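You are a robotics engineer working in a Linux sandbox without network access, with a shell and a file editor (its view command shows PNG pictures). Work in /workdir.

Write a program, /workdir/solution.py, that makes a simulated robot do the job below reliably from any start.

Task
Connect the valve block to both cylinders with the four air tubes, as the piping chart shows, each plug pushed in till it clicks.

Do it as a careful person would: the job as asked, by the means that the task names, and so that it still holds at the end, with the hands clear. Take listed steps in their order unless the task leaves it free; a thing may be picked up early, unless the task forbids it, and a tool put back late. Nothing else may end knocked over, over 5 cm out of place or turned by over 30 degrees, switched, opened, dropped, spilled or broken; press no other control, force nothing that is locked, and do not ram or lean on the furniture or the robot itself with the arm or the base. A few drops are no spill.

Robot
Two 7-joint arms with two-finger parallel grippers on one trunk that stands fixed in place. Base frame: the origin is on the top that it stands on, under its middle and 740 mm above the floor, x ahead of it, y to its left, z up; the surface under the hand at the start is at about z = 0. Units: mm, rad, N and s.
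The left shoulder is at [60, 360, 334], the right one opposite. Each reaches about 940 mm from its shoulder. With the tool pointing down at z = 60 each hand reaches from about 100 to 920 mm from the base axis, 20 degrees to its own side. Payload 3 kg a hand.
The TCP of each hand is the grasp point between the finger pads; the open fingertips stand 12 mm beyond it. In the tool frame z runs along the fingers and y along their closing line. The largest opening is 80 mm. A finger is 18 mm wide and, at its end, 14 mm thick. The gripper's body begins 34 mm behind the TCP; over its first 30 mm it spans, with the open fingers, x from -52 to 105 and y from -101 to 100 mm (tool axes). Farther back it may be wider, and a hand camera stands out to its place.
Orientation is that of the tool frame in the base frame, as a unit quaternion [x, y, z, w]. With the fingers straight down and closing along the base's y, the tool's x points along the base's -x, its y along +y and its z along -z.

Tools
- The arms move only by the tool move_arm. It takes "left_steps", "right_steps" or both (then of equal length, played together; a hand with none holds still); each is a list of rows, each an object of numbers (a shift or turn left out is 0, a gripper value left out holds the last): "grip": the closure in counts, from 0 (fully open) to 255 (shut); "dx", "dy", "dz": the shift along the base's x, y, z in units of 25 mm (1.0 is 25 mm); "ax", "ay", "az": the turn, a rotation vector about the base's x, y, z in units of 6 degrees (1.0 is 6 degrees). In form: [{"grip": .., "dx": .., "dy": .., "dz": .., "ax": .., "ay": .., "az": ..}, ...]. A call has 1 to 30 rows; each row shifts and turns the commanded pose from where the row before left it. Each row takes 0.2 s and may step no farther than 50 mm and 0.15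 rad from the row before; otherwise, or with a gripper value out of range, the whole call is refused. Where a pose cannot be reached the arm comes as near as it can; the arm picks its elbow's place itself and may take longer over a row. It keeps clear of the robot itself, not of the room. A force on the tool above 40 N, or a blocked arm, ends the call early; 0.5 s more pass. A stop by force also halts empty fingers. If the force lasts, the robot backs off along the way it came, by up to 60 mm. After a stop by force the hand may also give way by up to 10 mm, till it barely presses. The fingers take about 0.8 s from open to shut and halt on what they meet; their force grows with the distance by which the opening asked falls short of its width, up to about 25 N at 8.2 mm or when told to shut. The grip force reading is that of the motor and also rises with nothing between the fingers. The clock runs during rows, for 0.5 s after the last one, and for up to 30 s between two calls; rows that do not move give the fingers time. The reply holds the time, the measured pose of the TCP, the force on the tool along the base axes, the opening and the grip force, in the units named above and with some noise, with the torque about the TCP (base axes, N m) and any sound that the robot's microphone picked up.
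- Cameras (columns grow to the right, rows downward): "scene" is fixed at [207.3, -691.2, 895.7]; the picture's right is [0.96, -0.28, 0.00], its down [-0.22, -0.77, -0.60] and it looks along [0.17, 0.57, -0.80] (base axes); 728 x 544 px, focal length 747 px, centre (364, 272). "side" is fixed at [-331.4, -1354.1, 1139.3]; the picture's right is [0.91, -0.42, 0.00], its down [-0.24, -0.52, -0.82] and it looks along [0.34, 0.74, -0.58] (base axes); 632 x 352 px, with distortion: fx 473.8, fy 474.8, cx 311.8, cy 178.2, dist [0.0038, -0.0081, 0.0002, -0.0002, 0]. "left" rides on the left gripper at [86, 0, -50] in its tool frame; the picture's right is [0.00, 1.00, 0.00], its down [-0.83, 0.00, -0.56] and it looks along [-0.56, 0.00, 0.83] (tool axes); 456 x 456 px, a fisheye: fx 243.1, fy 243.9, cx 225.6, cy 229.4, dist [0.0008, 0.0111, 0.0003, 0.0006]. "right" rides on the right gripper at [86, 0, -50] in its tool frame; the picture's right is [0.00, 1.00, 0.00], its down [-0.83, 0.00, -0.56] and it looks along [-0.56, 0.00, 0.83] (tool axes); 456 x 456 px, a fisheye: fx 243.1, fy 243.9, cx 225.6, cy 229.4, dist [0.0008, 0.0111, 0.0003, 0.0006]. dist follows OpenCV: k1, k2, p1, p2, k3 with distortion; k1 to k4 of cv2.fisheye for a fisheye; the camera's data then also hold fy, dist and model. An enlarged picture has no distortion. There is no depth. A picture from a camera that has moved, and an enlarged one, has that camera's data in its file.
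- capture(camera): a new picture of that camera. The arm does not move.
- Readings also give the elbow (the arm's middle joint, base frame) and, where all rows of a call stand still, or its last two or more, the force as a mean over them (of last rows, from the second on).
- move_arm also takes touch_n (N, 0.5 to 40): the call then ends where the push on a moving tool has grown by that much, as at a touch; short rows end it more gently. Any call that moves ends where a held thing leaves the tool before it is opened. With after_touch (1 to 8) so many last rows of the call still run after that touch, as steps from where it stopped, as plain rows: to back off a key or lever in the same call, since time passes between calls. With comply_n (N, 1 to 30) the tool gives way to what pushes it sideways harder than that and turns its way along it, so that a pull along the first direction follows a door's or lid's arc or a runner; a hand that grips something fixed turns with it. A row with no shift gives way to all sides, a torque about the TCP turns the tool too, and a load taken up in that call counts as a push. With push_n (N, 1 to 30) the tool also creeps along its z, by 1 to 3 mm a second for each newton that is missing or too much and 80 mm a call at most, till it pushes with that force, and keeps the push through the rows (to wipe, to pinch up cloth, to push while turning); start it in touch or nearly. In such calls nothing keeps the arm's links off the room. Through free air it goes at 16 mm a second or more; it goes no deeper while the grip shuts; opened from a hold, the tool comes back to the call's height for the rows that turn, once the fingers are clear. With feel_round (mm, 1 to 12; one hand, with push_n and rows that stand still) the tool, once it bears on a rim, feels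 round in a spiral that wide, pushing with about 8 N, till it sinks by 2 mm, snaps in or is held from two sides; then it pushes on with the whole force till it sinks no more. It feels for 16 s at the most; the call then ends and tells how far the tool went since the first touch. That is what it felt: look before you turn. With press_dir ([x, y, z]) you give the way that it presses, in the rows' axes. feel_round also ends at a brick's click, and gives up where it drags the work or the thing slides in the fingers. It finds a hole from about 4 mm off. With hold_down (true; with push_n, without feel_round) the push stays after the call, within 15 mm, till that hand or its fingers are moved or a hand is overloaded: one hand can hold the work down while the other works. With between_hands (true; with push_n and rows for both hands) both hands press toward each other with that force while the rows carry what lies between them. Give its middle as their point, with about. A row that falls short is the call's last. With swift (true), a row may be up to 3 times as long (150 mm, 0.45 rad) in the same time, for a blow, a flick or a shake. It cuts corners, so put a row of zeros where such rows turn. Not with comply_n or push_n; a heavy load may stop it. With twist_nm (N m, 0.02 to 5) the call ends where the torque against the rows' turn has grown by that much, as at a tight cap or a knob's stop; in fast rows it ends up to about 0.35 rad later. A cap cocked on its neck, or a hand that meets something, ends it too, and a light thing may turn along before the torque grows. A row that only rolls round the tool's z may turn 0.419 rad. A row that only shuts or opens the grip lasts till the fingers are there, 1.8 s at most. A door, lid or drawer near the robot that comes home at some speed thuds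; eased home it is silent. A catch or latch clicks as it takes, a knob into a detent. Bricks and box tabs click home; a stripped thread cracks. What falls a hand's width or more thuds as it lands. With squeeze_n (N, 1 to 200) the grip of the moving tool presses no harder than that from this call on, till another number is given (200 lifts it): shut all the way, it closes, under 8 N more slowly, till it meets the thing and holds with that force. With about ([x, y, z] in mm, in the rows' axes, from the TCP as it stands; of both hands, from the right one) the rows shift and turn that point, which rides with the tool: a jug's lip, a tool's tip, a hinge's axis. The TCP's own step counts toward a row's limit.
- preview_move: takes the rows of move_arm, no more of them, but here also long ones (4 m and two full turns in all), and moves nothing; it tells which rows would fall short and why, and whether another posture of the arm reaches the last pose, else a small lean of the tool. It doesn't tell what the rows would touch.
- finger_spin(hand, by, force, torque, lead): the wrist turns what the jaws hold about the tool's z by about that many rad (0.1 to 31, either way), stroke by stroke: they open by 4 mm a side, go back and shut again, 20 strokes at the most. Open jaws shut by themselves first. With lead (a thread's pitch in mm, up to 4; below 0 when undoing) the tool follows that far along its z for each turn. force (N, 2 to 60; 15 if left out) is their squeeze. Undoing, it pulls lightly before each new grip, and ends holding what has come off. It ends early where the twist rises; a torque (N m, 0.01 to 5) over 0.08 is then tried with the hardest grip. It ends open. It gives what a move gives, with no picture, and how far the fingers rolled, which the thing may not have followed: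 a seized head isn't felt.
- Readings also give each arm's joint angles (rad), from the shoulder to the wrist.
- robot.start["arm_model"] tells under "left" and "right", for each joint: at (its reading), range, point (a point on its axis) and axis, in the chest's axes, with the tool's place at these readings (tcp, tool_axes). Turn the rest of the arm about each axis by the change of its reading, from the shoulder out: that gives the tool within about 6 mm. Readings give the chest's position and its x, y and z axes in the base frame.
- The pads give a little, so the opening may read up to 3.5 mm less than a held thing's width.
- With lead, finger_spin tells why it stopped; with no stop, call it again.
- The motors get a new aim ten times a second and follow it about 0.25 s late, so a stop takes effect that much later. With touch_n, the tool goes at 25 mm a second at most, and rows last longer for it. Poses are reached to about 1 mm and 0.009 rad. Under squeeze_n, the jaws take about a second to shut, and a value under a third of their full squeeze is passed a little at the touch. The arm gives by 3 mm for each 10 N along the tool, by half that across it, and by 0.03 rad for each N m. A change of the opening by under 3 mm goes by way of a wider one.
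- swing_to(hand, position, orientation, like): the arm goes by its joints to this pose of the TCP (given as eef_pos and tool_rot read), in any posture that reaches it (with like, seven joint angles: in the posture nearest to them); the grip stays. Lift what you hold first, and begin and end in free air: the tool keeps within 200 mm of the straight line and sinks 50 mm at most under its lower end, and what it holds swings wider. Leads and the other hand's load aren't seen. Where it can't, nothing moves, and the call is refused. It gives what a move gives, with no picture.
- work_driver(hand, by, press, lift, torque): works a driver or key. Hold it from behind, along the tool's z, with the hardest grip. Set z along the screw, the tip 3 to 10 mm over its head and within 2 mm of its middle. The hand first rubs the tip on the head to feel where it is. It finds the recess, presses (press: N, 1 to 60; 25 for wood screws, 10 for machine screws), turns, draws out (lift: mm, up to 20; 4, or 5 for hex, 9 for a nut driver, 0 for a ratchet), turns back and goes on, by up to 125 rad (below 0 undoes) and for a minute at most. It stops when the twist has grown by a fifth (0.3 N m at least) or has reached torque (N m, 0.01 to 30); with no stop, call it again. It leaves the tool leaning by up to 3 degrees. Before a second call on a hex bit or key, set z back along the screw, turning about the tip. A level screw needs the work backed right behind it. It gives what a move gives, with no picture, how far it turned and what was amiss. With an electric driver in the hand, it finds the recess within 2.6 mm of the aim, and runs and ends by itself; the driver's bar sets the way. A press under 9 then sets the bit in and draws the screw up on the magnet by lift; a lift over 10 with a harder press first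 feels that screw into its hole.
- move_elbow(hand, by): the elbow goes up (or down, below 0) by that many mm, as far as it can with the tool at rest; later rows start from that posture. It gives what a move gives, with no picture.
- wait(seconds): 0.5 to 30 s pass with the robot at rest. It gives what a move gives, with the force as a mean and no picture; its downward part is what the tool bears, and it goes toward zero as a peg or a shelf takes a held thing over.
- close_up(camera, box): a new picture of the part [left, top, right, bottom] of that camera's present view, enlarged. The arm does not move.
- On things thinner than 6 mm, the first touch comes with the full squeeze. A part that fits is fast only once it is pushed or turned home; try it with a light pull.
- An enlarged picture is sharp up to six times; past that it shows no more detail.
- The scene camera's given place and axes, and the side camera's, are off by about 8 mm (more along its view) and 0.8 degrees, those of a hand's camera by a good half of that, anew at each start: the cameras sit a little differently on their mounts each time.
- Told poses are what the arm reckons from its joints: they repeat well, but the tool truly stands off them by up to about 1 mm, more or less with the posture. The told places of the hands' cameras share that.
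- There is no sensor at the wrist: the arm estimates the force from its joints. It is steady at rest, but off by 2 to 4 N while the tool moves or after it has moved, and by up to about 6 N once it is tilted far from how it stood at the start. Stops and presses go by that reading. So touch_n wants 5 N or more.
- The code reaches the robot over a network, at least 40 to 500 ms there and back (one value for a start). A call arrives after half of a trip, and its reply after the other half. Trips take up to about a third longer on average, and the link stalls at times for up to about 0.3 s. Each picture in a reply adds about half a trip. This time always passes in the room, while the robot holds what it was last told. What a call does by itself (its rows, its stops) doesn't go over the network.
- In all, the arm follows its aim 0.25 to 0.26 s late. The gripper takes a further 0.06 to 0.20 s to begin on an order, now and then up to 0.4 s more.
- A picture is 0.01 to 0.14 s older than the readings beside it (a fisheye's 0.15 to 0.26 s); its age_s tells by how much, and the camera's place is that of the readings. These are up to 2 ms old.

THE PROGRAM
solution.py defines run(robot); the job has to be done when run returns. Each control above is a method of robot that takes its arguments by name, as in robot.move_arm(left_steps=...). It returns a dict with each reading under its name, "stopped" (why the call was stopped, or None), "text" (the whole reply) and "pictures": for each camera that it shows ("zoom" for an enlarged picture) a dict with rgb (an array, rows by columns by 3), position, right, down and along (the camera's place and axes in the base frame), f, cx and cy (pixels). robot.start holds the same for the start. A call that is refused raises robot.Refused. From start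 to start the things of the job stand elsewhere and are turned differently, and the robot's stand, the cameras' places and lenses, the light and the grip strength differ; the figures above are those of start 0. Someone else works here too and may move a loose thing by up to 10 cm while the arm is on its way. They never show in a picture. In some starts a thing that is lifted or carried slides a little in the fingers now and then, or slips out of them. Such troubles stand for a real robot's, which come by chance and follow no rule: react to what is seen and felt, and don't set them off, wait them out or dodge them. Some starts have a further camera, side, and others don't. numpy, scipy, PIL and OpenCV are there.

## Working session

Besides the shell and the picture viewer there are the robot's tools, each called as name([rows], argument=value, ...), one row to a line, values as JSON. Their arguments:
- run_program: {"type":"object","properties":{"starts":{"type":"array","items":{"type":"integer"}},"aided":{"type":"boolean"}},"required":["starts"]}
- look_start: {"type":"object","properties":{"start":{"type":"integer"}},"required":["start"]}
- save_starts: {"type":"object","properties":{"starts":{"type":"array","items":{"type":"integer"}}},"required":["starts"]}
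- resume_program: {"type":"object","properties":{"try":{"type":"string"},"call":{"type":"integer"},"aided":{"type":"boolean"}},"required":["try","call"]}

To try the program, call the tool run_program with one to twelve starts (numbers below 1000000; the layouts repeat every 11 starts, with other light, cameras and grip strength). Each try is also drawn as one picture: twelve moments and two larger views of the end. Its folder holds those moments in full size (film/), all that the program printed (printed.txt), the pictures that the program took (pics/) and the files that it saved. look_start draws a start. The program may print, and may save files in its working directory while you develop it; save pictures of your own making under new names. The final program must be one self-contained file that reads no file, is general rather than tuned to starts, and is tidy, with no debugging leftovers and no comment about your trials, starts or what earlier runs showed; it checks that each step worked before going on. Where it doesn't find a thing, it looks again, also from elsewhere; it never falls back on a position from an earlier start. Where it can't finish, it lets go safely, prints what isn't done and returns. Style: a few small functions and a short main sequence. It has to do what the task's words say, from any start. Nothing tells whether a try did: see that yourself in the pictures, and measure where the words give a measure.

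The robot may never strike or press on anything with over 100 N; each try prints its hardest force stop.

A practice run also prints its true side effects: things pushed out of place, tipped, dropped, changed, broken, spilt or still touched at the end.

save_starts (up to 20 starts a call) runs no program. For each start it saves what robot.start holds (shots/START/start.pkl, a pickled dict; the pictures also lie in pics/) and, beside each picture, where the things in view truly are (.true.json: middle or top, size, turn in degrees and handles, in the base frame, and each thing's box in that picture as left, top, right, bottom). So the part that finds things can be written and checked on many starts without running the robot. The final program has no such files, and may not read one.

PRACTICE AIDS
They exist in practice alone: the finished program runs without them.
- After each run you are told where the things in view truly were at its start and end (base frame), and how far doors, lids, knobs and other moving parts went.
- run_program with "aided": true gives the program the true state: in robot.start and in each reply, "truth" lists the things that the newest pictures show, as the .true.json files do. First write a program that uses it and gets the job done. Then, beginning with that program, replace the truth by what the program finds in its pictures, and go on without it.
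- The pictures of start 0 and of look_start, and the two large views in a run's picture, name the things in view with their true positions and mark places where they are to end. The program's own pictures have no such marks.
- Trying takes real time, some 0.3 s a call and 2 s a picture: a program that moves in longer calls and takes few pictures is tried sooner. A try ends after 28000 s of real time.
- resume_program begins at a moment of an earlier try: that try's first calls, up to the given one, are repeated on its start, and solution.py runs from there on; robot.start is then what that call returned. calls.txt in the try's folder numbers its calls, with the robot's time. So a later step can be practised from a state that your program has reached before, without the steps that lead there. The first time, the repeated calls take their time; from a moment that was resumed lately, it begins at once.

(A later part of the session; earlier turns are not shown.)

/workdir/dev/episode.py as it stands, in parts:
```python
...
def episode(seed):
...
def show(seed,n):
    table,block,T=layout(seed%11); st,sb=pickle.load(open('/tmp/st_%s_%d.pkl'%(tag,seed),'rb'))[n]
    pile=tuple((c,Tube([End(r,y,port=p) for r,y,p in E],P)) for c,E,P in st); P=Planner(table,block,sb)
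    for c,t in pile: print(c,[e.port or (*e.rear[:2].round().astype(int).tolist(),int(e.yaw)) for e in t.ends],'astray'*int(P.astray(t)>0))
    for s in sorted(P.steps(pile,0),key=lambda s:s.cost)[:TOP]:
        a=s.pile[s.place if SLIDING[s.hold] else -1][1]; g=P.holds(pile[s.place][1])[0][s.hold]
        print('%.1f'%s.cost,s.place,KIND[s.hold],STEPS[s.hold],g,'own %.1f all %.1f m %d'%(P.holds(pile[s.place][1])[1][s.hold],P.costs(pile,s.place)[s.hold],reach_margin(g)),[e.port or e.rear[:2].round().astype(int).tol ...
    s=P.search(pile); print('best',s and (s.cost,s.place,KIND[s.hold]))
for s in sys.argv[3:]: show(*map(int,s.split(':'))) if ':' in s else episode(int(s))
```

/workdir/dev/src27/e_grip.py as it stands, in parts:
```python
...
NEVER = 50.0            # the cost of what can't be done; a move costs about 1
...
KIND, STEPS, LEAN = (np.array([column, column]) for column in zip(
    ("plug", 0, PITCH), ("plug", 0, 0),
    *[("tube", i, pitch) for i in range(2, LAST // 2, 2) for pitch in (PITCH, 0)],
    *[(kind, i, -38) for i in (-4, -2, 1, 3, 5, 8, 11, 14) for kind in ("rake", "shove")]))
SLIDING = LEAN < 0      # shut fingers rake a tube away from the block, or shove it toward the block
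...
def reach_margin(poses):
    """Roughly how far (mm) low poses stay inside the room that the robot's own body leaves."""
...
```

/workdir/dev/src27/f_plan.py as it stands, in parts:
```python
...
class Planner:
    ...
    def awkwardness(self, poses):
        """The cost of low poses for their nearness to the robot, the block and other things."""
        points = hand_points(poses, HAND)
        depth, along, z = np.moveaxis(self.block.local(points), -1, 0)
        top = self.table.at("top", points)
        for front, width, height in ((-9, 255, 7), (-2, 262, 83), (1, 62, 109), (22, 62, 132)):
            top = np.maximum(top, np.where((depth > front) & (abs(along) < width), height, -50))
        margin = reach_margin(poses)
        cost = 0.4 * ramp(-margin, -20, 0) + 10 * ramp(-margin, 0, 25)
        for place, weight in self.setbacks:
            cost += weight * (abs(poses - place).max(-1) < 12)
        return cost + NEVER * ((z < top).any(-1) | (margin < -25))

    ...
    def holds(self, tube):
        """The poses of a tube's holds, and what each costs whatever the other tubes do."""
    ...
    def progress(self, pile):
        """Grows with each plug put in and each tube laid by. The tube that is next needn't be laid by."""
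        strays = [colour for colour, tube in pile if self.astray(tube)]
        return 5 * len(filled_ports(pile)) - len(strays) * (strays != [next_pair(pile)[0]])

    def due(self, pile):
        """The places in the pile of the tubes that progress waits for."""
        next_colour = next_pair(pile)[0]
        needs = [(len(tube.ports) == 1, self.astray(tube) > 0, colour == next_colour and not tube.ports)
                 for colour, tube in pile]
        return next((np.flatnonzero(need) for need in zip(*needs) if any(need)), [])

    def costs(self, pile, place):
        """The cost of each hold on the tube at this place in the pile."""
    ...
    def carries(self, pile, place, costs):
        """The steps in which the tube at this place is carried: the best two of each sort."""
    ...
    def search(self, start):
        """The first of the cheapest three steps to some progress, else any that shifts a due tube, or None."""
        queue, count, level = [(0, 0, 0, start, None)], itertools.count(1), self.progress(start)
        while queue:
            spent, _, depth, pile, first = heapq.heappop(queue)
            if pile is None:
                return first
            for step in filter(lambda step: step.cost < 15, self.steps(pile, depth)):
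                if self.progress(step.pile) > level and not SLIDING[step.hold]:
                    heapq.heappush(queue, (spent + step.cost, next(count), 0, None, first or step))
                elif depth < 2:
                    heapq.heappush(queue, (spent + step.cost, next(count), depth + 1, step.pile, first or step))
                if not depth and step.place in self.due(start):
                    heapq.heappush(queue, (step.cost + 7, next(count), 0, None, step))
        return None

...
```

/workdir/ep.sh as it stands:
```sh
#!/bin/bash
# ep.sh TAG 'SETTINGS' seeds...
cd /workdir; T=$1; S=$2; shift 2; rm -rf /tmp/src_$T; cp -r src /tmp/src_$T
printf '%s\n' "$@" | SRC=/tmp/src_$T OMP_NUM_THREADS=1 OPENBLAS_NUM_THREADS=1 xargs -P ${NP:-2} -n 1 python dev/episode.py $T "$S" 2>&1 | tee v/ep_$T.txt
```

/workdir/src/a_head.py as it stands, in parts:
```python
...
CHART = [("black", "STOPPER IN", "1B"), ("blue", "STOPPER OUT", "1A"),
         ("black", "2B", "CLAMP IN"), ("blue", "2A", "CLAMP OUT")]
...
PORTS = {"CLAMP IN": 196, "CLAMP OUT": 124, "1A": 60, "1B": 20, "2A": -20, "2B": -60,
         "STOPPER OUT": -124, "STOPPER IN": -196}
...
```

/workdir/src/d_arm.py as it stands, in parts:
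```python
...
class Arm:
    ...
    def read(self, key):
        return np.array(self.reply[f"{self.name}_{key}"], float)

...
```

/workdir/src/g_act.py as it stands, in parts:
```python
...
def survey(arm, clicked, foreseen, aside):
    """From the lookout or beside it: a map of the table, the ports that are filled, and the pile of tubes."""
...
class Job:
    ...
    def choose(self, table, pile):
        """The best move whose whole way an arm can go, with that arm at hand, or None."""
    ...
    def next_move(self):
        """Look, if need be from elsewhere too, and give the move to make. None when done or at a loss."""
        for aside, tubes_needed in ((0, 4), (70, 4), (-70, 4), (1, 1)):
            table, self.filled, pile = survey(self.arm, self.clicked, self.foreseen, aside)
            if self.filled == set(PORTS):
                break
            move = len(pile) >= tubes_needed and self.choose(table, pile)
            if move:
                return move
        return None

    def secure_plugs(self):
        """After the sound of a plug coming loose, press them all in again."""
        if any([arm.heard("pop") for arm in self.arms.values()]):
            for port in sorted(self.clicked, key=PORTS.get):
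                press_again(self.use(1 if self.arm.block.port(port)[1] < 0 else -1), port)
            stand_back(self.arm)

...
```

View /workdir/v/Eq_34.png

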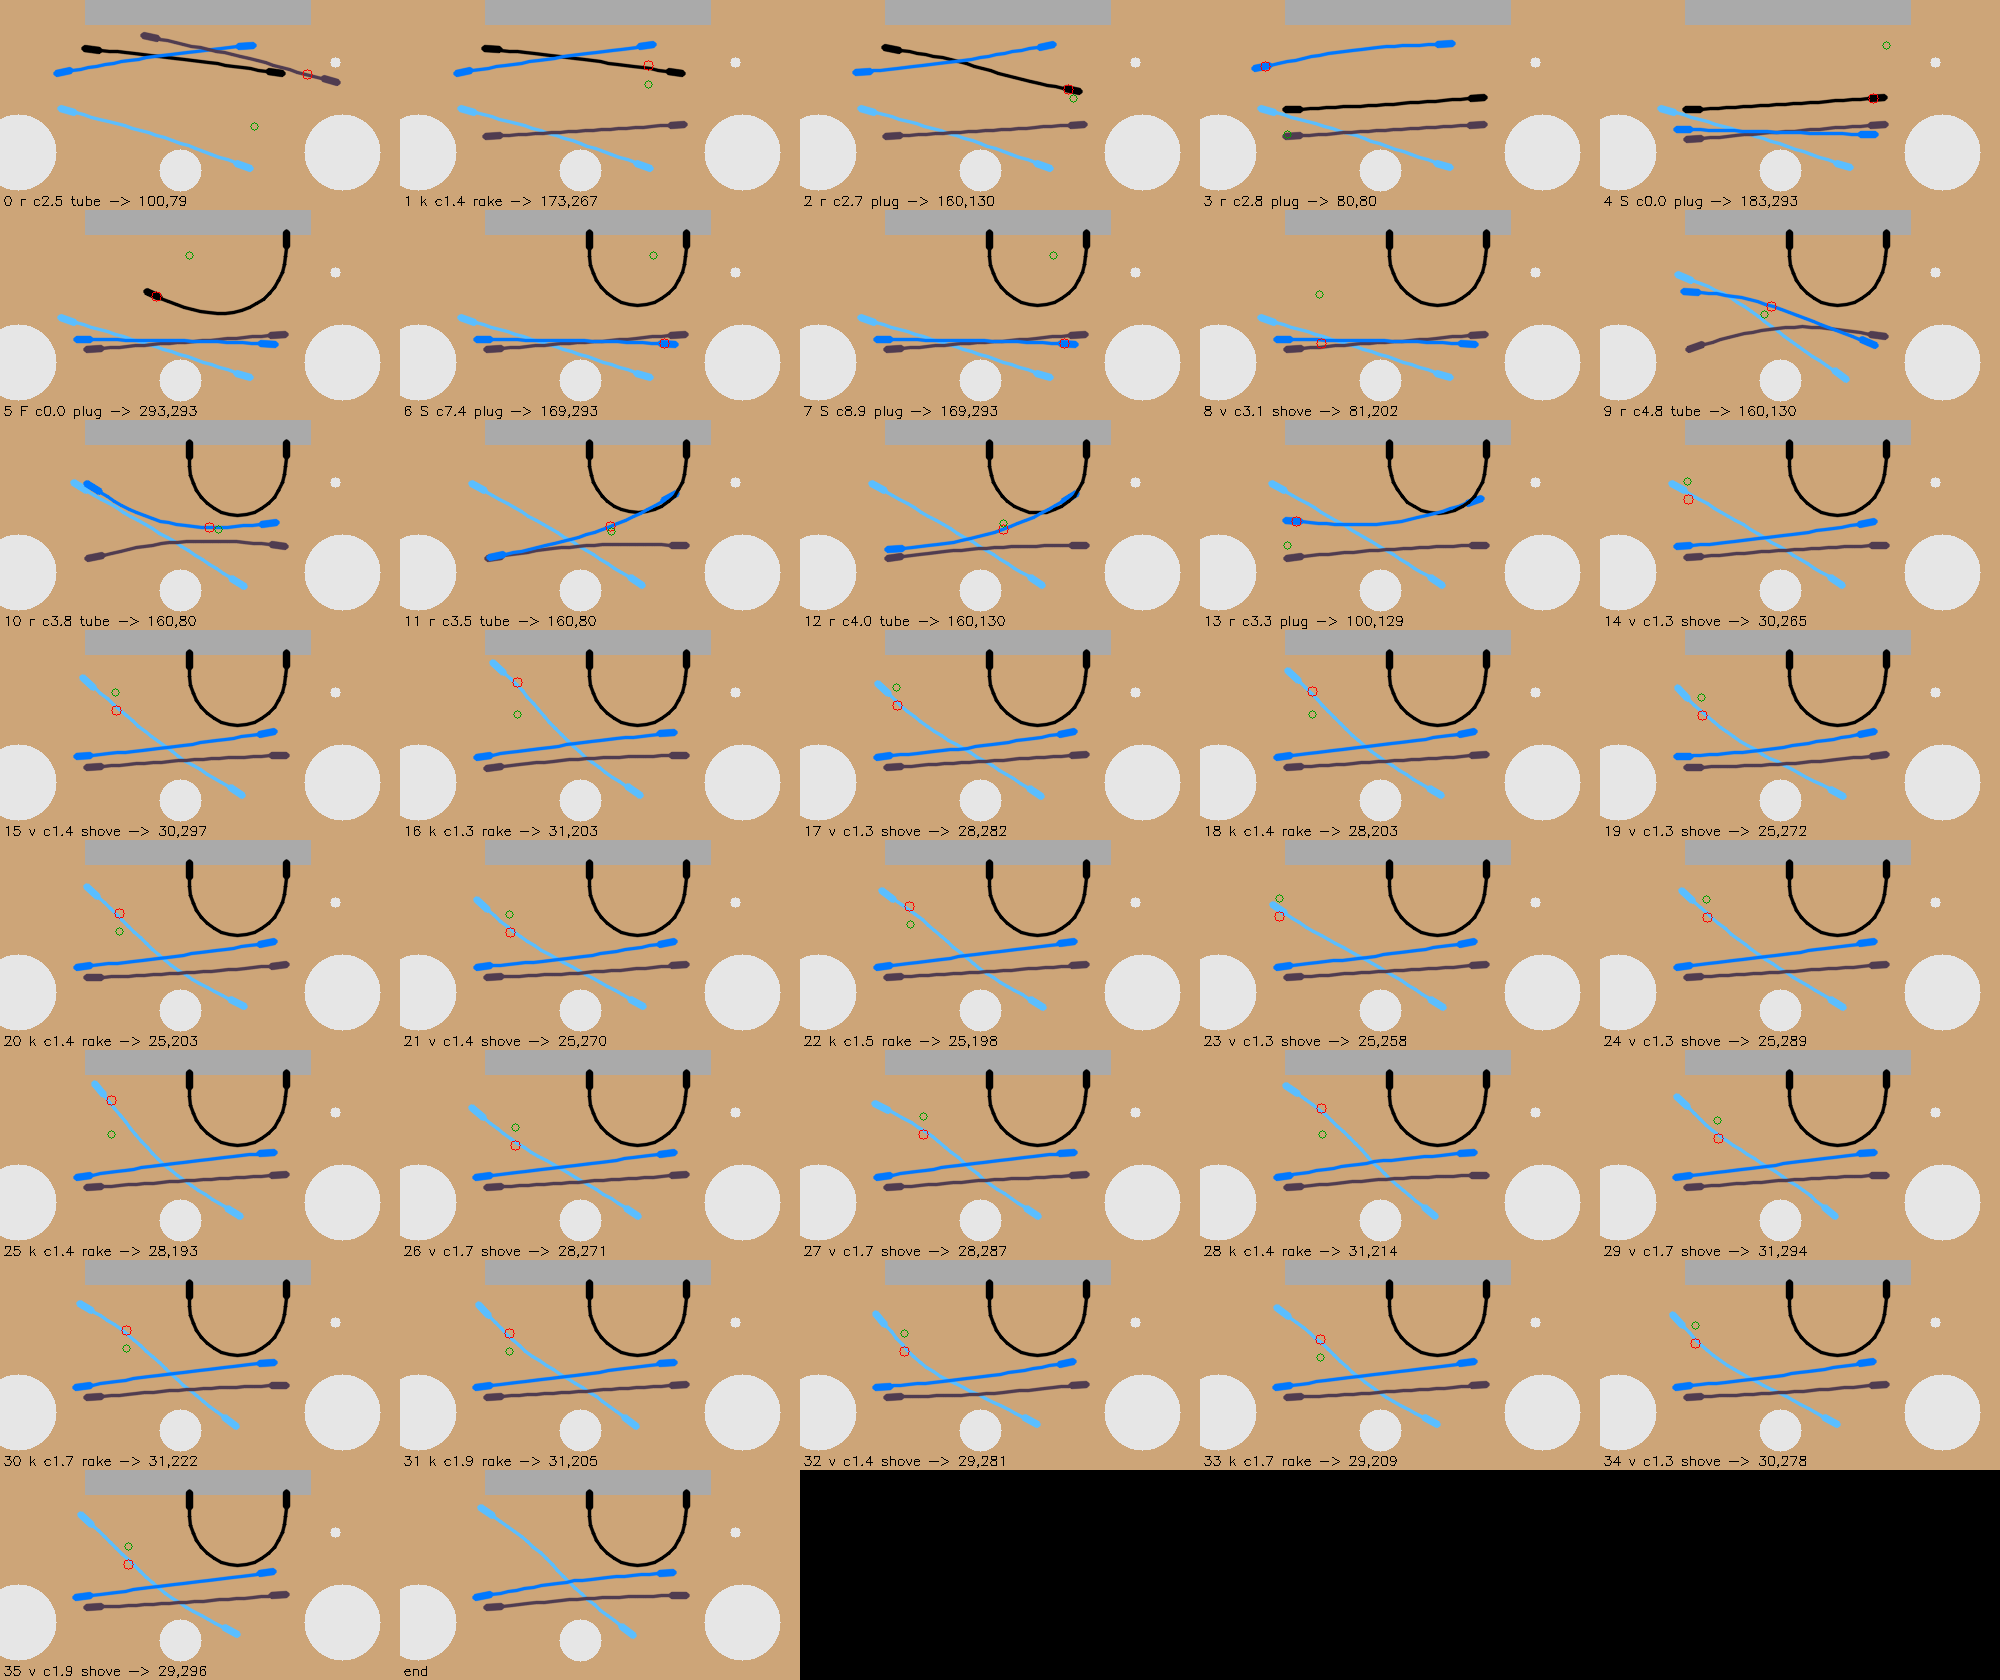

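```bash
cd /workdir; cat >> dev/episode.py <<'EOF'
EOF
python - <<'EOF'
s=open('/workdir/dev/episode.py').read()
s=s.replace("    s=P.search(pile); print('best'","""    for pl in P.due(pile):
        g,own=P.holds(pile[pl][1]); c=P.costs(pile,pl)+NEVER*SLIDING
        for h in np.dstack(np.unravel_index(np.argsort(c,axis=None),c.shape))[0][:HOLDS]:
            h=tuple(h); print('   hold',pl,KIND[h],STEPS[h],g[h],'own %.1f all %.1f m %d'%(own[h],c[h],reach_margin(g[h])))
        for s in sorted(P.carries(pile,pl,P.costs(pile,pl)),key=lambda s:s.cost)[:HOLDS]: print('   carry %.1f'%s.cost,STEPS[s.hold],g[s.hold],[e.port or e.rear[:2].round().astype(int).tolist() for e in s.pile[-1][1].ends],P.progress(s.pile)-P.progress(pile))
    s=P.search(pile); print('best'""").replace("TOP=12","TOP=12; HOLDS=0")
open('/workdir/dev/episode.py','w').write(s)
EOF
python dev/episode.py q "TOP=0; HOLDS=6" 34:14 34:15
```

```text
blue [(30, -108, -121), (220, 212, 60)] astray
black [(75, 172, 94), (99, -199, -87)] 
black ['STOPPER IN', '1B'] 
blue [(147, -173, -80), (100, 196, 94)] 
   hold 0 tube 4 [204. 184.  16.  60.  20.] own 0.1 all 1.7 m 22
   hold 0 tube 6 [196. 170.  16.  60.  20.] own 0.1 all 1.7 m 32
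   hold 0 tube 8 [188. 156.  16.  60.  20.] own 0.1 all 1.7 m 43
   hold 0 tube 8 [188. 156.  13.  60.   0.] own 0.1 all 1.7 m 27
   hold 0 tube 6 [196. 170.  13.  60.   0.] own 0.1 all 1.7 m 17
   hold 0 tube 10 [180. 142.  16.  60.  20.] own 0.2 all 1.8 m 55
   carry 4.7 4 [204. 184.  16.  60.  20.] [[80, 196], [80, -176]] 0
   carry 4.8 4 [204. 184.  16.  60.  20.] [[100, 196], [80, -175]] 0
   carry 4.8 4 [204. 184.  16.  60.  20.] [[200, 196], [80, -156]] 0
   carry 5.3 4 [204. 184.  16.  60.  20.] [[200, 196], [105, -164]] 0
   carry 13.7 22 [ 123.   44.   16. -121.   20.] [[100, -196], [195, 164]] 0
   carry 14.0 22 [ 123.   44.   13. -121.    0.] [[120, -196], [195, 168]] 0
best (np.float64(1.2999999999999998), 0, np.str_('shove'))
blue [(30, -108, -120), (250, 191, 49)] astray
black [(75, 172, 94), (99, -199, -87)] 
black ['STOPPER IN', '1B'] 
blue [(147, -173, -80), (100, 196, 95)] 
   hold 0 tube 2 [240. 179.  16.  49.  20.] own 0.0 all 1.6 m 32
   hold 0 tube 4 [229. 167.  16.  49.  20.] own 0.1 all 1.7 m 36
   hold 0 tube 6 [218. 154.  16.  49.  20.] own 0.1 all 1.7 m 42
   hold 0 tube 6 [218. 154.  13.  49.   0.] own 0.1 all 1.7 m 34
   hold 0 tube 8 [208. 142.  16.  49.  20.] own 0.1 all 1.7 m 49
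   hold 0 tube 8 [208. 142.  13.  49.   0.] own 0.1 all 1.7 m 39
   carry 4.6 2 [240. 179.  16.  49.  20.] [[80, 196], [80, -176]] 0
   carry 4.7 2 [240. 179.  16.  49.  20.] [[100, 196], [80, -175]] 0
   carry 4.7 2 [240. 179.  16.  49.  20.] [[200, 196], [80, -156]] 0
   carry 5.2 2 [240. 179.  16.  49.  20.] [[200, 196], [105, -164]] 0
   carry 13.5 22 [ 125.   42.   16. -127.   20.] [[100, -196], [195, 164]] 0
   carry 13.9 22 [ 125.   42.   13. -127.    0.] [[120, -196], [195, 168]] 0
best (np.float64(1.4469565217391303), 0, np.str_('shove'))
```

```bash
cd /workdir; python - <<'EOF'
s=open('src/f_plan.py').read()
s=s.replace("cost += weight * (abs(poses - place).max(-1) < 12)","cost += weight * (abs(poses - place).max(-1) < (30 if place[4] < 0 and weight < NEVER else 12))")
s=s.replace("heapq.heappush(queue, (step.cost + 7, next(count), 0, None, step))","heapq.heappush(queue, (step.cost + 7 + 3 * SLIDING[step.hold], next(count), 0, None, step))")
open('src/f_plan.py','w').write(s)
s=open('src/g_act.py').read()
old=s[s.index("        for aside, tubes_needed in"):s.index("    def secure_plugs")]
new='''        for aside, last_resort in ((0, False), (70, False), (-70, False), (1, True)):
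            table, self.filled, pile = survey(self.arm, self.clicked, self.foreseen, aside)
            if self.filled == set(PORTS):
                break
            if last_resort:
                self.setbacks.clear()
            move = (len(pile) == len(CHART) or last_resort) and self.choose(table, pile)
            if move:
                return move
        return None

'''
s=s.replace(old,new); open('src/g_act.py','w').write(s)
EOF
./build.sh lite 40; rm -rf dev/src31; cp -r src dev/src31; python dev/episode.py q "TOP=0" 34:14 34:15 | grep best; (NP=1 nice -n 19 ./ep.sh r "CAP=40; ORDER='colour'; RANDOM=1" $(seq 100 124) >/dev/null 2>&1 &)
```

```text
best (np.float64(4.77474265755967), 0, np.str_('tube'))
best (np.float64(4.721962272258966), 0, np.str_('tube'))
```

run_program(starts=[1001,2003,3005,4007,5009,6011,7013,8015,9017,10019,11021,123456])

```text
start 1001: the program ran to its end; ended at 807 s after 339 calls; force stops 0; side effects: none; picture: runs/031_start1001/film.png
truly, at the start (base frame, mm): blue air tube middle [93.0, 3.0, 4.0]; blue tube plug middle [79.0, 210.0, 7.0], turned -83.0 degrees; blue tube plug middle [100.0, -204.0, 7.0], turned -66.0 degrees; black air tube middle [230.0, 75.0, 4.0]; black tube plug middle [158.0, 270.0, 7.0], turned -98.0 degrees; black tube plug middle [308.0, -117.0, 7.0], turned -62.0 degrees; blue air tube middle [246.0, -117.0, 7.0]; blue tube plug middle [304.0, 81.0, 7.0], turned -22.0 degrees; blue tube plug middle [200.0, -319.0, 8.0], turned 168.0 degrees; black air tube middle [271.0, -88.0, 10.0]; black tube plug middle [309.0, 115.0, 14.0], turned 66.0 degrees; black tube plug middle [218.0, -288.0, 7.0], turned -147.0 degrees; leaflet middle [529.0, -445.0, 133.0], turned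 -90.0 degrees; piping chart middle [549.0, -8.0, 133.0], turned -91.0 degrees; filter bowl middle [200.0, -450.0, 111.0], turned -90.0 degrees; baffle nut middle [200.0, -450.0, 106.0], turned -90.0 degrees
truly, at the end (base frame, mm): blue air tube middle [209.0, 14.0, 45.0]; blue tube plug middle [317.0, 84.0, 45.0], turned 121.0 degrees; blue tube plug middle [317.0, -60.0, 45.0], turned 142.0 degrees; black air tube middle [226.0, 29.0, 41.0]; black tube plug middle [317.0, 156.0, 45.0], turned -89.0 degrees; black tube plug middle [317.0, -100.0, 45.0], turned -102.0 degrees; blue air tube middle [213.0, -72.0, 38.0]; blue tube plug middle [317.0, 20.0, 45.0], turned 90.0 degrees; blue tube plug middle [317.0, -164.0, 45.0], turned 90.0 degrees; black air tube middle [219.0, -129.0, 33.0]; black tube plug middle [317.0, -20.0, 45.0], turned -90.0 degrees; black tube plug middle [317.0, -236.0, 45.0], turned -90.0 degrees
All four tubes are connected.

start 2003: the program ran to its end; ended at 1177 s after 486 calls; force stops 0; side effects: none; picture: runs/031_start2003/film.png
truly, at the start (base frame, mm): blue air tube middle [75.0, 53.0, 4.0]; blue tube plug middle [133.0, 252.0, 7.0], turned -104.0 degrees; blue tube plug middle [9.0, -143.0, 7.0], turned -87.0 degrees; black air tube middle [248.0, -133.0, 8.0]; black tube plug middle [291.0, 69.0, 7.0], turned 78.0 degrees; black tube plug middle [196.0, -334.0, 7.0], turned -74.0 degrees; blue air tube middle [248.0, 56.0, 6.0]; blue tube plug middle [217.0, 261.0, 7.0], turned 168.0 degrees; blue tube plug middle [272.0, -149.0, 7.0], turned -79.0 degrees; black air tube middle [244.0, -8.0, 4.0]; black tube plug middle [269.0, 198.0, 7.0], turned -88.0 degrees; black tube plug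 middle [212.0, -213.0, 7.0], turned -84.0 degrees; piping chart middle [547.0, 3.0, 133.0], turned -91.0 degrees; leaflet middle [529.0, -445.0, 133.0], turned -90.0 degrees; fuse carton middle [500.0, 310.0, 23.0], turned -85.0 degrees; filter bowl middle [200.0, -450.0, 111.0], turned -90.0 degrees
truly, at the end (base frame, mm): blue air tube middle [209.0, 10.0, 44.0]; blue tube plug middle [317.0, 84.0, 45.0], turned 91.0 degrees; blue tube plug middle [317.0, -60.0, 45.0], turned 109.0 degrees; black air tube middle [227.0, 28.0, 42.0]; black tube plug middle [317.0, 156.0, 45.0], turned -90.0 degrees; black tube plug middle [317.0, -100.0, 45.0], turned -90.0 degrees; blue air tube middle [214.0, -73.0, 35.0]; blue tube plug middle [317.0, 20.0, 45.0], turned -90.0 degrees; blue tube plug middle [317.0, -164.0, 45.0], turned -118.0 degrees; black air tube middle [219.0, -128.0, 33.0]; black tube plug middle [317.0, -20.0, 45.0], turned 91.0 degrees; black tube plug middle [317.0, -236.0, 45.0], turned 74.0 degrees
All four tubes are connected.

start 3005: the program ran to its end; ended at 1038 s after 455 calls; force stops 0; side effects: none; picture: runs/031_start3005/film.png
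truly, at the start (base frame, mm): blue air tube middle [145.0, -24.0, 7.0]; blue tube plug middle [195.0, 176.0, 7.0], turned -155.0 degrees; blue tube plug middle [58.0, -210.0, 7.0], turned 52.0 degrees; black air tube middle [125.0, 21.0, 4.0]; black tube plug middle [98.0, 226.0, 7.0], turned -96.0 degrees; black tube plug middle [153.0, -184.0, 7.0], turned -90.0 degrees; blue air tube middle [293.0, 8.0, 4.0]; blue tube plug middle [285.0, 215.0, 7.0], turned -85.0 degrees; blue tube plug middle [292.0, -199.0, 7.0], turned -68.0 degrees; black air tube middle [234.0, -82.0, 4.0]; black tube plug middle [273.0, 122.0, 7.0], turned -98.0 degrees; black tube plug middle [188.0, -283.0, 7.0], turned -81.0 degrees; piping chart middle [533.0, 9.0, 133.0], turned -89.0 degrees; leaflet middle [529.0, -445.0, 133.0], turned -90.0 degrees; fuse carton middle [500.0, 310.0, 23.0], turned -85.0 degrees; shim carton middle [595.0, 315.0, 23.0], turned -93.0 degrees
truly, at the end (base frame, mm): blue air tube middle [209.0, 12.0, 44.0]; blue tube plug middle [317.0, 84.0, 45.0], turned 123.0 degrees; blue tube plug middle [317.0, -60.0, 45.0], turned 105.0 degrees; black air tube middle [219.0, -128.0, 33.0]; black tube plug middle [317.0, -20.0, 45.0], turned 97.0 degrees; black tube plug middle [317.0, -236.0, 45.0], turned -71.0 degrees; blue air tube middle [213.0, -72.0, 35.0]; blue tube plug middle [317.0, 20.0, 45.0], turned -89.0 degrees; blue tube plug middle [315.0, -164.0, 45.0], turned -95.0 degrees; black air tube middle [227.0, 27.0, 40.0]; black tube plug middle [317.0, 156.0, 45.0], turned -89.0 degrees; black tube plug middle [317.0, -100.0, 45.0], turned -91.0 degrees
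All four tubes are connected.

start 4007: the program ran to its end; ended at 1733 s after 682 calls; force stops 0; side effects: none; picture: runs/031_start4007/film.png
truly, at the start (base frame, mm): blue air tube middle [64.0, -32.0, 4.0]; blue tube plug middle [86.0, 174.0, 7.0], turned -94.0 degrees; blue tube plug middle [34.0, -237.0, 7.0], turned -76.0 degrees; black air tube middle [215.0, -41.0, 4.0]; black tube plug middle [207.0, 166.0, 7.0], turned -67.0 degrees; black tube plug middle [214.0, -248.0, 7.0], turned -79.0 degrees; blue air tube middle [214.0, -251.0, 8.0]; blue tube plug middle [98.0, -84.0, 7.0], turned 134.0 degrees; blue tube plug middle [282.0, -444.0, 7.0], turned 28.0 degrees; black air tube middle [288.0, -102.0, 6.0]; black tube plug middle [260.0, 104.0, 7.0], turned -174.0 degrees; black tube plug middle [304.0, -308.0, 7.0], turned 3.0 degrees; piping chart middle [545.0, -95.0, 133.0], turned -88.0 degrees; leaflet middle [529.0, -545.0, 133.0], turned -90.0 degrees; filter bowl middle [200.0, -550.0, 111.0], turned -90.0 degrees; baffle nut middle [200.0, -550.0, 106.0], turned -90.0 degrees
truly, at the end (base frame, mm): blue air tube middle [209.0, -90.0, 45.0]; blue tube plug middle [317.0, -16.0, 45.0], turned -89.0 degrees; blue tube plug middle [317.0, -160.0, 45.0], turned -132.0 degrees; black air tube middle [225.0, -72.0, 42.0]; black tube plug middle [316.0, 56.0, 45.0], turned -87.0 degrees; black tube plug middle [317.0, -200.0, 45.0], turned 155.0 degrees; blue air tube middle [214.0, -170.0, 35.0]; blue tube plug middle [317.0, -80.0, 45.0], turned -90.0 degrees; blue tube plug middle [317.0, -264.0, 45.0], turned -90.0 degrees; black air tube middle [218.0, -229.0, 34.0]; black tube plug middle [316.0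, -120.0, 45.0], turned -89.0 degrees; black tube plug middle [316.0, -336.0, 45.0], turned -91.0 degrees
All four tubes are connected.

start 5009: the program ran to its end; ended at 800 s after 353 calls; force stops 0; side effects: none; picture: runs/031_start5009/film.png
truly, at the start (base frame, mm): blue air tube middle [235.0, -139.0, 4.0]; blue tube plug middle [280.0, 63.0, 7.0], turned -61.0 degrees; blue tube plug middle [171.0, -336.0, 7.0], turned -94.0 degrees; black air tube middle [99.0, -67.0, 4.0]; black tube plug middle [53.0, 135.0, 7.0], turned -75.0 degrees; black tube plug middle [138.0, -270.0, 7.0], turned -57.0 degrees; blue air tube middle [174.0, -19.0, 4.0]; blue tube plug middle [153.0, 187.0, 7.0], turned -86.0 degrees; blue tube plug middle [184.0, -225.0, 7.0], turned -81.0 degrees; black air tube middle [221.0, -73.0, 9.0]; black tube plug middle [228.0, 134.0, 7.0], turned 172.0 degrees; black tube plug middle [247.0, -277.0, 7.0], turned 14.0 degrees; leaflet middle [529.0, -445.0, 133.0], turned -90.0 degrees; piping chart middle [526.0, 14.0, 133.0], turned -90.0 degrees; filter bowl middle [200.0, -450.0, 111.0], turned -90.0 degrees; baffle nut middle [200.0, -450.0, 106.0], turned -90.0 degrees
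truly, at the end (base frame, mm): blue air tube middle [209.0, 10.0, 45.0]; blue tube plug middle [317.0, 84.0, 45.0], turned 89.0 degrees; blue tube plug middle [317.0, -60.0, 45.0], turned 93.0 degrees; black air tube middle [227.0, 28.0, 40.0]; black tube plug middle [317.0, 156.0, 45.0], turned 102.0 degrees; black tube plug middle [317.0, -100.0, 45.0], turned 95.0 degrees; blue air tube middle [214.0, -71.0, 39.0]; blue tube plug middle [316.0, 20.0, 45.0], turned 89.0 degrees; blue tube plug middle [317.0, -164.0, 45.0], turned 89.0 degrees; black air tube middle [217.0, -129.0, 37.0]; black tube plug middle [317.0, -20.0, 45.0], turned 90.0 degrees; black tube plug middle [317.0, -236.0, 45.0], turned 90.0 degrees
All four tubes are connected.

start 6011: the program ran to its end; ended at 926 s after 395 calls; force stops 0; side effects: none; picture: runs/031_start6011/film.png
truly, at the start (base frame, mm): blue air tube middle [41.0, -34.0, 4.0]; blue tube plug middle [69.0, 171.0, 7.0], turned -95.0 degrees; blue tube plug middle [4.0, -238.0, 7.0], turned -78.0 degrees; black air tube middle [140.0, -64.0, 4.0]; black tube plug middle [131.0, 143.0, 7.0], turned -85.0 degrees; black tube plug middle [141.0, -271.0, 7.0], turned -68.0 degrees; blue air tube middle [278.0, -137.0, 6.0]; blue tube plug middle [283.0, 70.0, 7.0], turned 174.0 degrees; blue tube plug middle [273.0, -345.0, 7.0], turned -1.0 degrees; black air tube middle [238.0, -71.0, 4.0]; black tube plug middle [245.0, 136.0, 7.0], turned -89.0 degrees; black tube plug middle [223.0, -277.0, 7.0], turned -72.0 degrees; leaflet middle [529.0, -445.0, 133.0], turned -90.0 degrees; piping chart middle [522.0, 6.0, 133.0], turned -93.0 degrees; filter bowl middle [200.0, -450.0, 111.0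], turned -90.0 degrees; baffle nut middle [200.0, -450.0, 106.0], turned -90.0 degrees
truly, at the end (base frame, mm): blue air tube middle [210.0, 13.0, 47.0]; blue tube plug middle [317.0, 84.0, 45.0], turned 89.0 degrees; blue tube plug middle [317.0, -60.0, 45.0], turned 92.0 degrees; black air tube middle [225.0, 27.0, 42.0]; black tube plug middle [317.0, 156.0, 45.0], turned 90.0 degrees; black tube plug middle [317.0, -100.0, 45.0], turned 90.0 degrees; blue air tube middle [213.0, -73.0, 38.0]; blue tube plug middle [317.0, 20.0, 45.0], turned 79.0 degrees; blue tube plug middle [317.0, -164.0, 45.0], turned 92.0 degrees; black air tube middle [219.0, -129.0, 34.0]; black tube plug middle [316.0, -20.0, 45.0], turned -90.0 degrees; black tube plug middle [317.0, -236.0, 45.0], turned -90.0 degrees
All four tubes are connected.

start 7013: the program ran to its end; ended at 863 s after 357 calls; force stops 0; side effects: none; picture: runs/031_start7013/film.png
truly, at the start (base frame, mm): blue air tube middle [182.0, -218.0, 4.0]; blue tube plug middle [156.0, -13.0, 7.0], turned -80.0 degrees; blue tube plug middle [200.0, -424.0, 7.0], turned -63.0 degrees; black air tube middle [120.0, -51.0, 4.0]; black tube plug middle [84.0, 152.0, 7.0], turned -77.0 degrees; black tube plug middle [148.0, -257.0, 7.0], turned -60.0 degrees; blue air tube middle [174.0, -29.0, 4.0]; blue tube plug middle [127.0, 173.0, 7.0], turned -74.0 degrees; blue tube plug middle [213.0, -232.0, 7.0], turned -57.0 degrees; black air tube middle [259.0, -172.0, 4.0]; black tube plug middle [274.0, 34.0, 7.0], turned -92.0 degrees; black tube plug middle [236.0, -378.0, 7.0], turned -74.0 degrees; leaflet middle [529.0, -545.0, 133.0], turned -90.0 degrees; piping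 chart middle [544.0, -100.0, 133.0], turned -90.0 degrees; filter bowl middle [200.0, -550.0, 111.0], turned -90.0 degrees; baffle nut middle [200.0, -550.0, 106.0], turned -90.0 degrees
truly, at the end (base frame, mm): blue air tube middle [213.0, -169.0, 40.0]; blue tube plug middle [316.0, -80.0, 45.0], turned 88.0 degrees; blue tube plug middle [317.0, -264.0, 45.0], turned 90.0 degrees; black air tube middle [227.0, -71.0, 40.0]; black tube plug middle [317.0, 56.0, 45.0], turned -92.0 degrees; black tube plug middle [317.0, -200.0, 45.0], turned 97.0 degrees; blue air tube middle [209.0, -89.0, 42.0]; blue tube plug middle [317.0, -16.0, 45.0], turned -93.0 degrees; blue tube plug middle [317.0, -160.0, 45.0], turned -159.0 degrees; black air tube middle [219.0, -227.0, 34.0]; black tube plug middle [317.0, -120.0, 45.0], turned 89.0 degrees; black tube plug middle [317.0, -336.0, 45.0], turned 60.0 degrees
All four tubes are connected.

start 8015: the program ran to its end; ended at 715 s after 305 calls; force stops 0; side effects: none; picture: runs/031_start8015/film.png
truly, at the start (base frame, mm): blue air tube middle [83.0, 38.0, 4.0]; blue tube plug middle [133.0, 239.0, 7.0], turned -102.0 degrees; blue tube plug middle [24.0, -161.0, 7.0], turned -84.0 degrees; black air tube middle [207.0, 64.0, 4.0]; black tube plug middle [205.0, 271.0, 7.0], turned -108.0 degrees; black tube plug middle [232.0, -141.0, 7.0], turned -49.0 degrees; blue air tube middle [153.0, -47.0, 4.0]; blue tube plug middle [151.0, 160.0, 7.0], turned -78.0 degrees; blue tube plug middle [150.0, -254.0, 7.0], turned -71.0 degrees; black air tube middle [306.0, 65.0, 4.0]; black tube plug middle [318.0, 272.0, 7.0], turned -98.0 degrees; black tube plug middle [290.0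, -141.0, 7.0], turned -90.0 degrees; leaflet middle [529.0, -445.0, 133.0], turned -90.0 degrees; piping chart middle [535.0, 15.0, 133.0], turned -88.0 degrees; filter bowl middle [200.0, -450.0, 111.0], turned -90.0 degrees; new filter element middle [240.0, -345.0, 16.0], turned -90.0 degrees
truly, at the end (base frame, mm): blue air tube middle [209.0, 12.0, 43.0]; blue tube plug middle [317.0, 84.0, 45.0], turned -90.0 degrees; blue tube plug middle [317.0, -60.0, 45.0], turned -90.0 degrees; black air tube middle [227.0, 28.0, 42.0]; black tube plug middle [317.0, 156.0, 45.0], turned -90.0 degrees; black tube plug middle [317.0, -100.0, 45.0], turned -90.0 degrees; blue air tube middle [214.0, -72.0, 37.0]; blue tube plug middle [317.0, 20.0, 45.0], turned -90.0 degrees; blue tube plug middle [317.0, -164.0, 45.0], turned -124.0 degrees; black air tube middle [219.0, -127.0, 35.0]; black tube plug middle [317.0, -20.0, 45.0], turned 91.0 degrees; black tube plug middle [317.0, -236.0, 45.0], turned -90.0 degrees
All four tubes are connected.

start 9017: the program ran to its end; ended at 1123 s after 456 calls; force stops 0; side effects: none; picture: runs/031_start9017/film.png
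truly, at the start (base frame, mm): blue air tube middle [83.0, 39.0, 4.0]; blue tube plug middle [89.0, 246.0, 7.0], turned -89.0 degrees; blue tube plug middle [70.0, -167.0, 7.0], turned -72.0 degrees; black air tube middle [131.0, -58.0, 4.0]; black tube plug middle [119.0, 149.0, 7.0], turned -84.0 degrees; black tube plug middle [135.0, -265.0, 7.0], turned -67.0 degrees; blue air tube middle [295.0, -142.0, 4.0]; blue tube plug middle [283.0, 64.0, 7.0], turned -84.0 degrees; blue tube plug middle [299.0, -349.0, 7.0], turned -67.0 degrees; black air tube middle [254.0, 33.0, 4.0]; black tube plug middle [238.0, 240.0, 7.0], turned -83.0 degrees; black tube plug middle [262.0, -174.0, 7.0], turned -66.0 degrees; piping chart middle [531.0, 24.0, 133.0], turned -94.0 degrees; leaflet middle [529.0, -445.0, 133.0], turned -90.0 degrees; fuse carton middle [500.0, 310.0, 23.0], turned -85.0 degrees; filter bowl middle [200.0, -450.0, 111.0], turned -90.0 degrees
truly, at the end (base frame, mm): blue air tube middle [214.0, -72.0, 34.0]; blue tube plug middle [316.0, 20.0, 45.0], turned 91.0 degrees; blue tube plug middle [317.0, -164.0, 45.0], turned -26.0 degrees; black air tube middle [226.0, 28.0, 39.0]; black tube plug middle [317.0, 156.0, 45.0], turned 90.0 degrees; black tube plug middle [317.0, -100.0, 45.0], turned 89.0 degrees; blue air tube middle [210.0, 12.0, 42.0]; blue tube plug middle [317.0, 84.0, 45.0], turned -89.0 degrees; blue tube plug middle [317.0, -60.0, 45.0], turned -91.0 degrees; black air tube middle [219.0, -128.0, 33.0]; black tube plug middle [317.0, -20.0, 45.0], turned -90.0 degrees; black tube plug middle [317.0, -236.0, 45.0], turned -91.0 degrees
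All four tubes are connected.

start 10019: the program ran to its end; ended at 1350 s after 556 calls; force stops 1, the hardest at 40 N; side effects: none; picture: runs/031_start10019/film.png
truly, at the start (base frame, mm): blue air tube middle [191.0, 54.0, 4.0]; blue tube plug middle [175.0, 259.0, 7.0], turned -125.0 degrees; blue tube plug middle [244.0, -145.0, 7.0], turned -36.0 degrees; black air tube middle [93.0, -25.0, 4.0]; black tube plug middle [139.0, 177.0, 7.0], turned -89.0 degrees; black tube plug middle [39.0, -224.0, 7.0], turned -81.0 degrees; blue air tube middle [271.0, 56.0, 4.0]; blue tube plug middle [232.0, 260.0, 7.0], turned -81.0 degrees; blue tube plug middle [309.0, -147.0, 7.0], turned -72.0 degrees; black air tube middle [249.0, -116.0, 4.0]; black tube plug middle [215.0, 89.0, 7.0], turned -86.0 degrees; black tube plug middle [284.0, -320.0, 7.0], turned -72.0 degrees; piping chart middle [526.0, 21.0, 133.0], turned -91.0 degrees; leaflet middle [529.0, -445.0, 133.0], turned -90.0 degrees; fuse carton middle [500.0, 310.0, 23.0], turned -85.0 degrees; shim carton middle [595.0, 315.0, 23.0], turned -93.0 degrees
truly, at the end (base frame, mm): blue air tube middle [209.0, 12.0, 43.0]; blue tube plug middle [317.0, 84.0, 45.0], turned 111.0 degrees; blue tube plug middle [317.0, -60.0, 45.0], turned -99.0 degrees; black air tube middle [220.0, -128.0, 32.0]; black tube plug middle [317.0, -20.0, 45.0], turned -89.0 degrees; black tube plug middle [317.0, -236.0, 45.0], turned -90.0 degrees; blue air tube middle [214.0, -71.0, 34.0]; blue tube plug middle [317.0, 20.0, 45.0], turned 95.0 degrees; blue tube plug middle [317.0, -164.0, 45.0], turned -79.0 degrees; black air tube middle [226.0, 28.0, 39.0]; black tube plug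 middle [317.0, 156.0, 45.0], turned 100.0 degrees; black tube plug middle [317.0, -100.0, 45.0], turned -82.0 degrees
All four tubes are connected.

start 11021: the program ran to its end; ended at 849 s after 375 calls; force stops 0; side effects: none; picture: runs/031_start11021/film.png
truly, at the start (base frame, mm): blue air tube middle [64.0, -13.0, 4.0]; blue tube plug middle [45.0, 194.0, 7.0], turned -85.0 degrees; blue tube plug middle [76.0, -219.0, 7.0], turned -65.0 degrees; black air tube middle [241.0, -119.0, 4.0]; black tube plug middle [274.0, 85.0, 7.0], turned -76.0 degrees; black tube plug middle [190.0, -319.0, 7.0], turned -103.0 degrees; blue air tube middle [155.0, 28.0, 4.0]; blue tube plug middle [94.0, 226.0, 7.0], turned -69.0 degrees; blue tube plug middle [206.0, -172.0, 7.0], turned -69.0 degrees; black air tube middle [219.0, -12.0, 6.0]; black tube plug middle [169.0, 188.0, 7.0], turned -97.0 degrees; black tube plug middle [302.0, -200.0, 7.0], turned 122.0 degrees; leaflet middle [529.0, -445.0, 133.0], turned -90.0 degrees; piping chart middle [537.0, 20.0, 133.0], turned -91.0 degrees; fuse carton middle [500.0, 310.0, 23.0], turned -85.0 degrees; shim carton middle [595.0, 315.0, 23.0], turned -93.0 degrees
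truly, at the end (base frame, mm): blue air tube middle [213.0, -72.0, 38.0]; blue tube plug middle [317.0, 20.0, 45.0], turned 92.0 degrees; blue tube plug middle [317.0, -164.0, 45.0], turned -57.0 degrees; black air tube middle [217.0, -128.0, 37.0]; black tube plug middle [317.0, -20.0, 45.0], turned 89.0 degrees; black tube plug middle [317.0, -236.0, 45.0], turned 90.0 degrees; blue air tube middle [209.0, 12.0, 45.0]; blue tube plug middle [317.0, 84.0, 45.0], turned 15.0 degrees; blue tube plug middle [317.0, -60.0, 45.0], turned 122.0 degrees; black air tube middle [225.0, 28.0, 42.0]; black tube plug middle [317.0, 156.0, 45.0], turned -73.0 degrees; black tube plug middle [317.0, -100.0, 45.0], turned 104.0 degrees
All four tubes are connected.

start 123456: the program ran to its end; ended at 1647 s after 722 calls; force stops 0; side effects: none; picture: runs/031_start123456/film.png
truly, at the start (base frame, mm): blue air tube middle [64.0, -32.0, 4.0]; blue tube plug middle [86.0, 174.0, 7.0], turned -94.0 degrees; blue tube plug middle [34.0, -237.0, 7.0], turned -76.0 degrees; black air tube middle [215.0, -41.0, 4.0]; black tube plug middle [207.0, 166.0, 7.0], turned -67.0 degrees; black tube plug middle [214.0, -248.0, 7.0], turned -79.0 degrees; blue air tube middle [214.0, -251.0, 8.0]; blue tube plug middle [98.0, -84.0, 7.0], turned 134.0 degrees; blue tube plug middle [282.0, -444.0, 7.0], turned 28.0 degrees; black air tube middle [288.0, -102.0, 6.0]; black tube plug middle [260.0, 104.0, 7.0], turned -174.0 degrees; black tube plug middle [304.0, -308.0, 7.0], turned 3.0 degrees; filter bowl middle [200.0, -550.0, 111.0], turned -90.0 degrees; baffle nut middle [200.0, -550.0, 106.0], turned -90.0 degrees; bowl guard middle [200.0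, -550.0, 97.0], turned -90.0 degrees; clamping ring middle [200.0, -550.0, 68.0], turned -90.0 degrees
truly, at the end (base frame, mm): blue air tube middle [213.0, -169.0, 38.0]; blue tube plug middle [315.0, -80.0, 45.0], turned 91.0 degrees; blue tube plug middle [317.0, -264.0, 45.0], turned 90.0 degrees; black air tube middle [227.0, -73.0, 39.0]; black tube plug middle [317.0, 56.0, 45.0], turned -89.0 degrees; black tube plug middle [317.0, -200.0, 45.0], turned -91.0 degrees; blue air tube middle [209.0, -87.0, 43.0]; blue tube plug middle [317.0, -16.0, 45.0], turned -72.0 degrees; blue tube plug middle [317.0, -160.0, 45.0], turned -80.0 degrees; black air tube middle [217.0, -229.0, 36.0]; black tube plug middle [316.0, -120.0, 45.0], turned 89.0 degrees; black tube plug middle [317.0, -336.0, 45.0], turned 90.0 degrees
All four tubes are connected.
```

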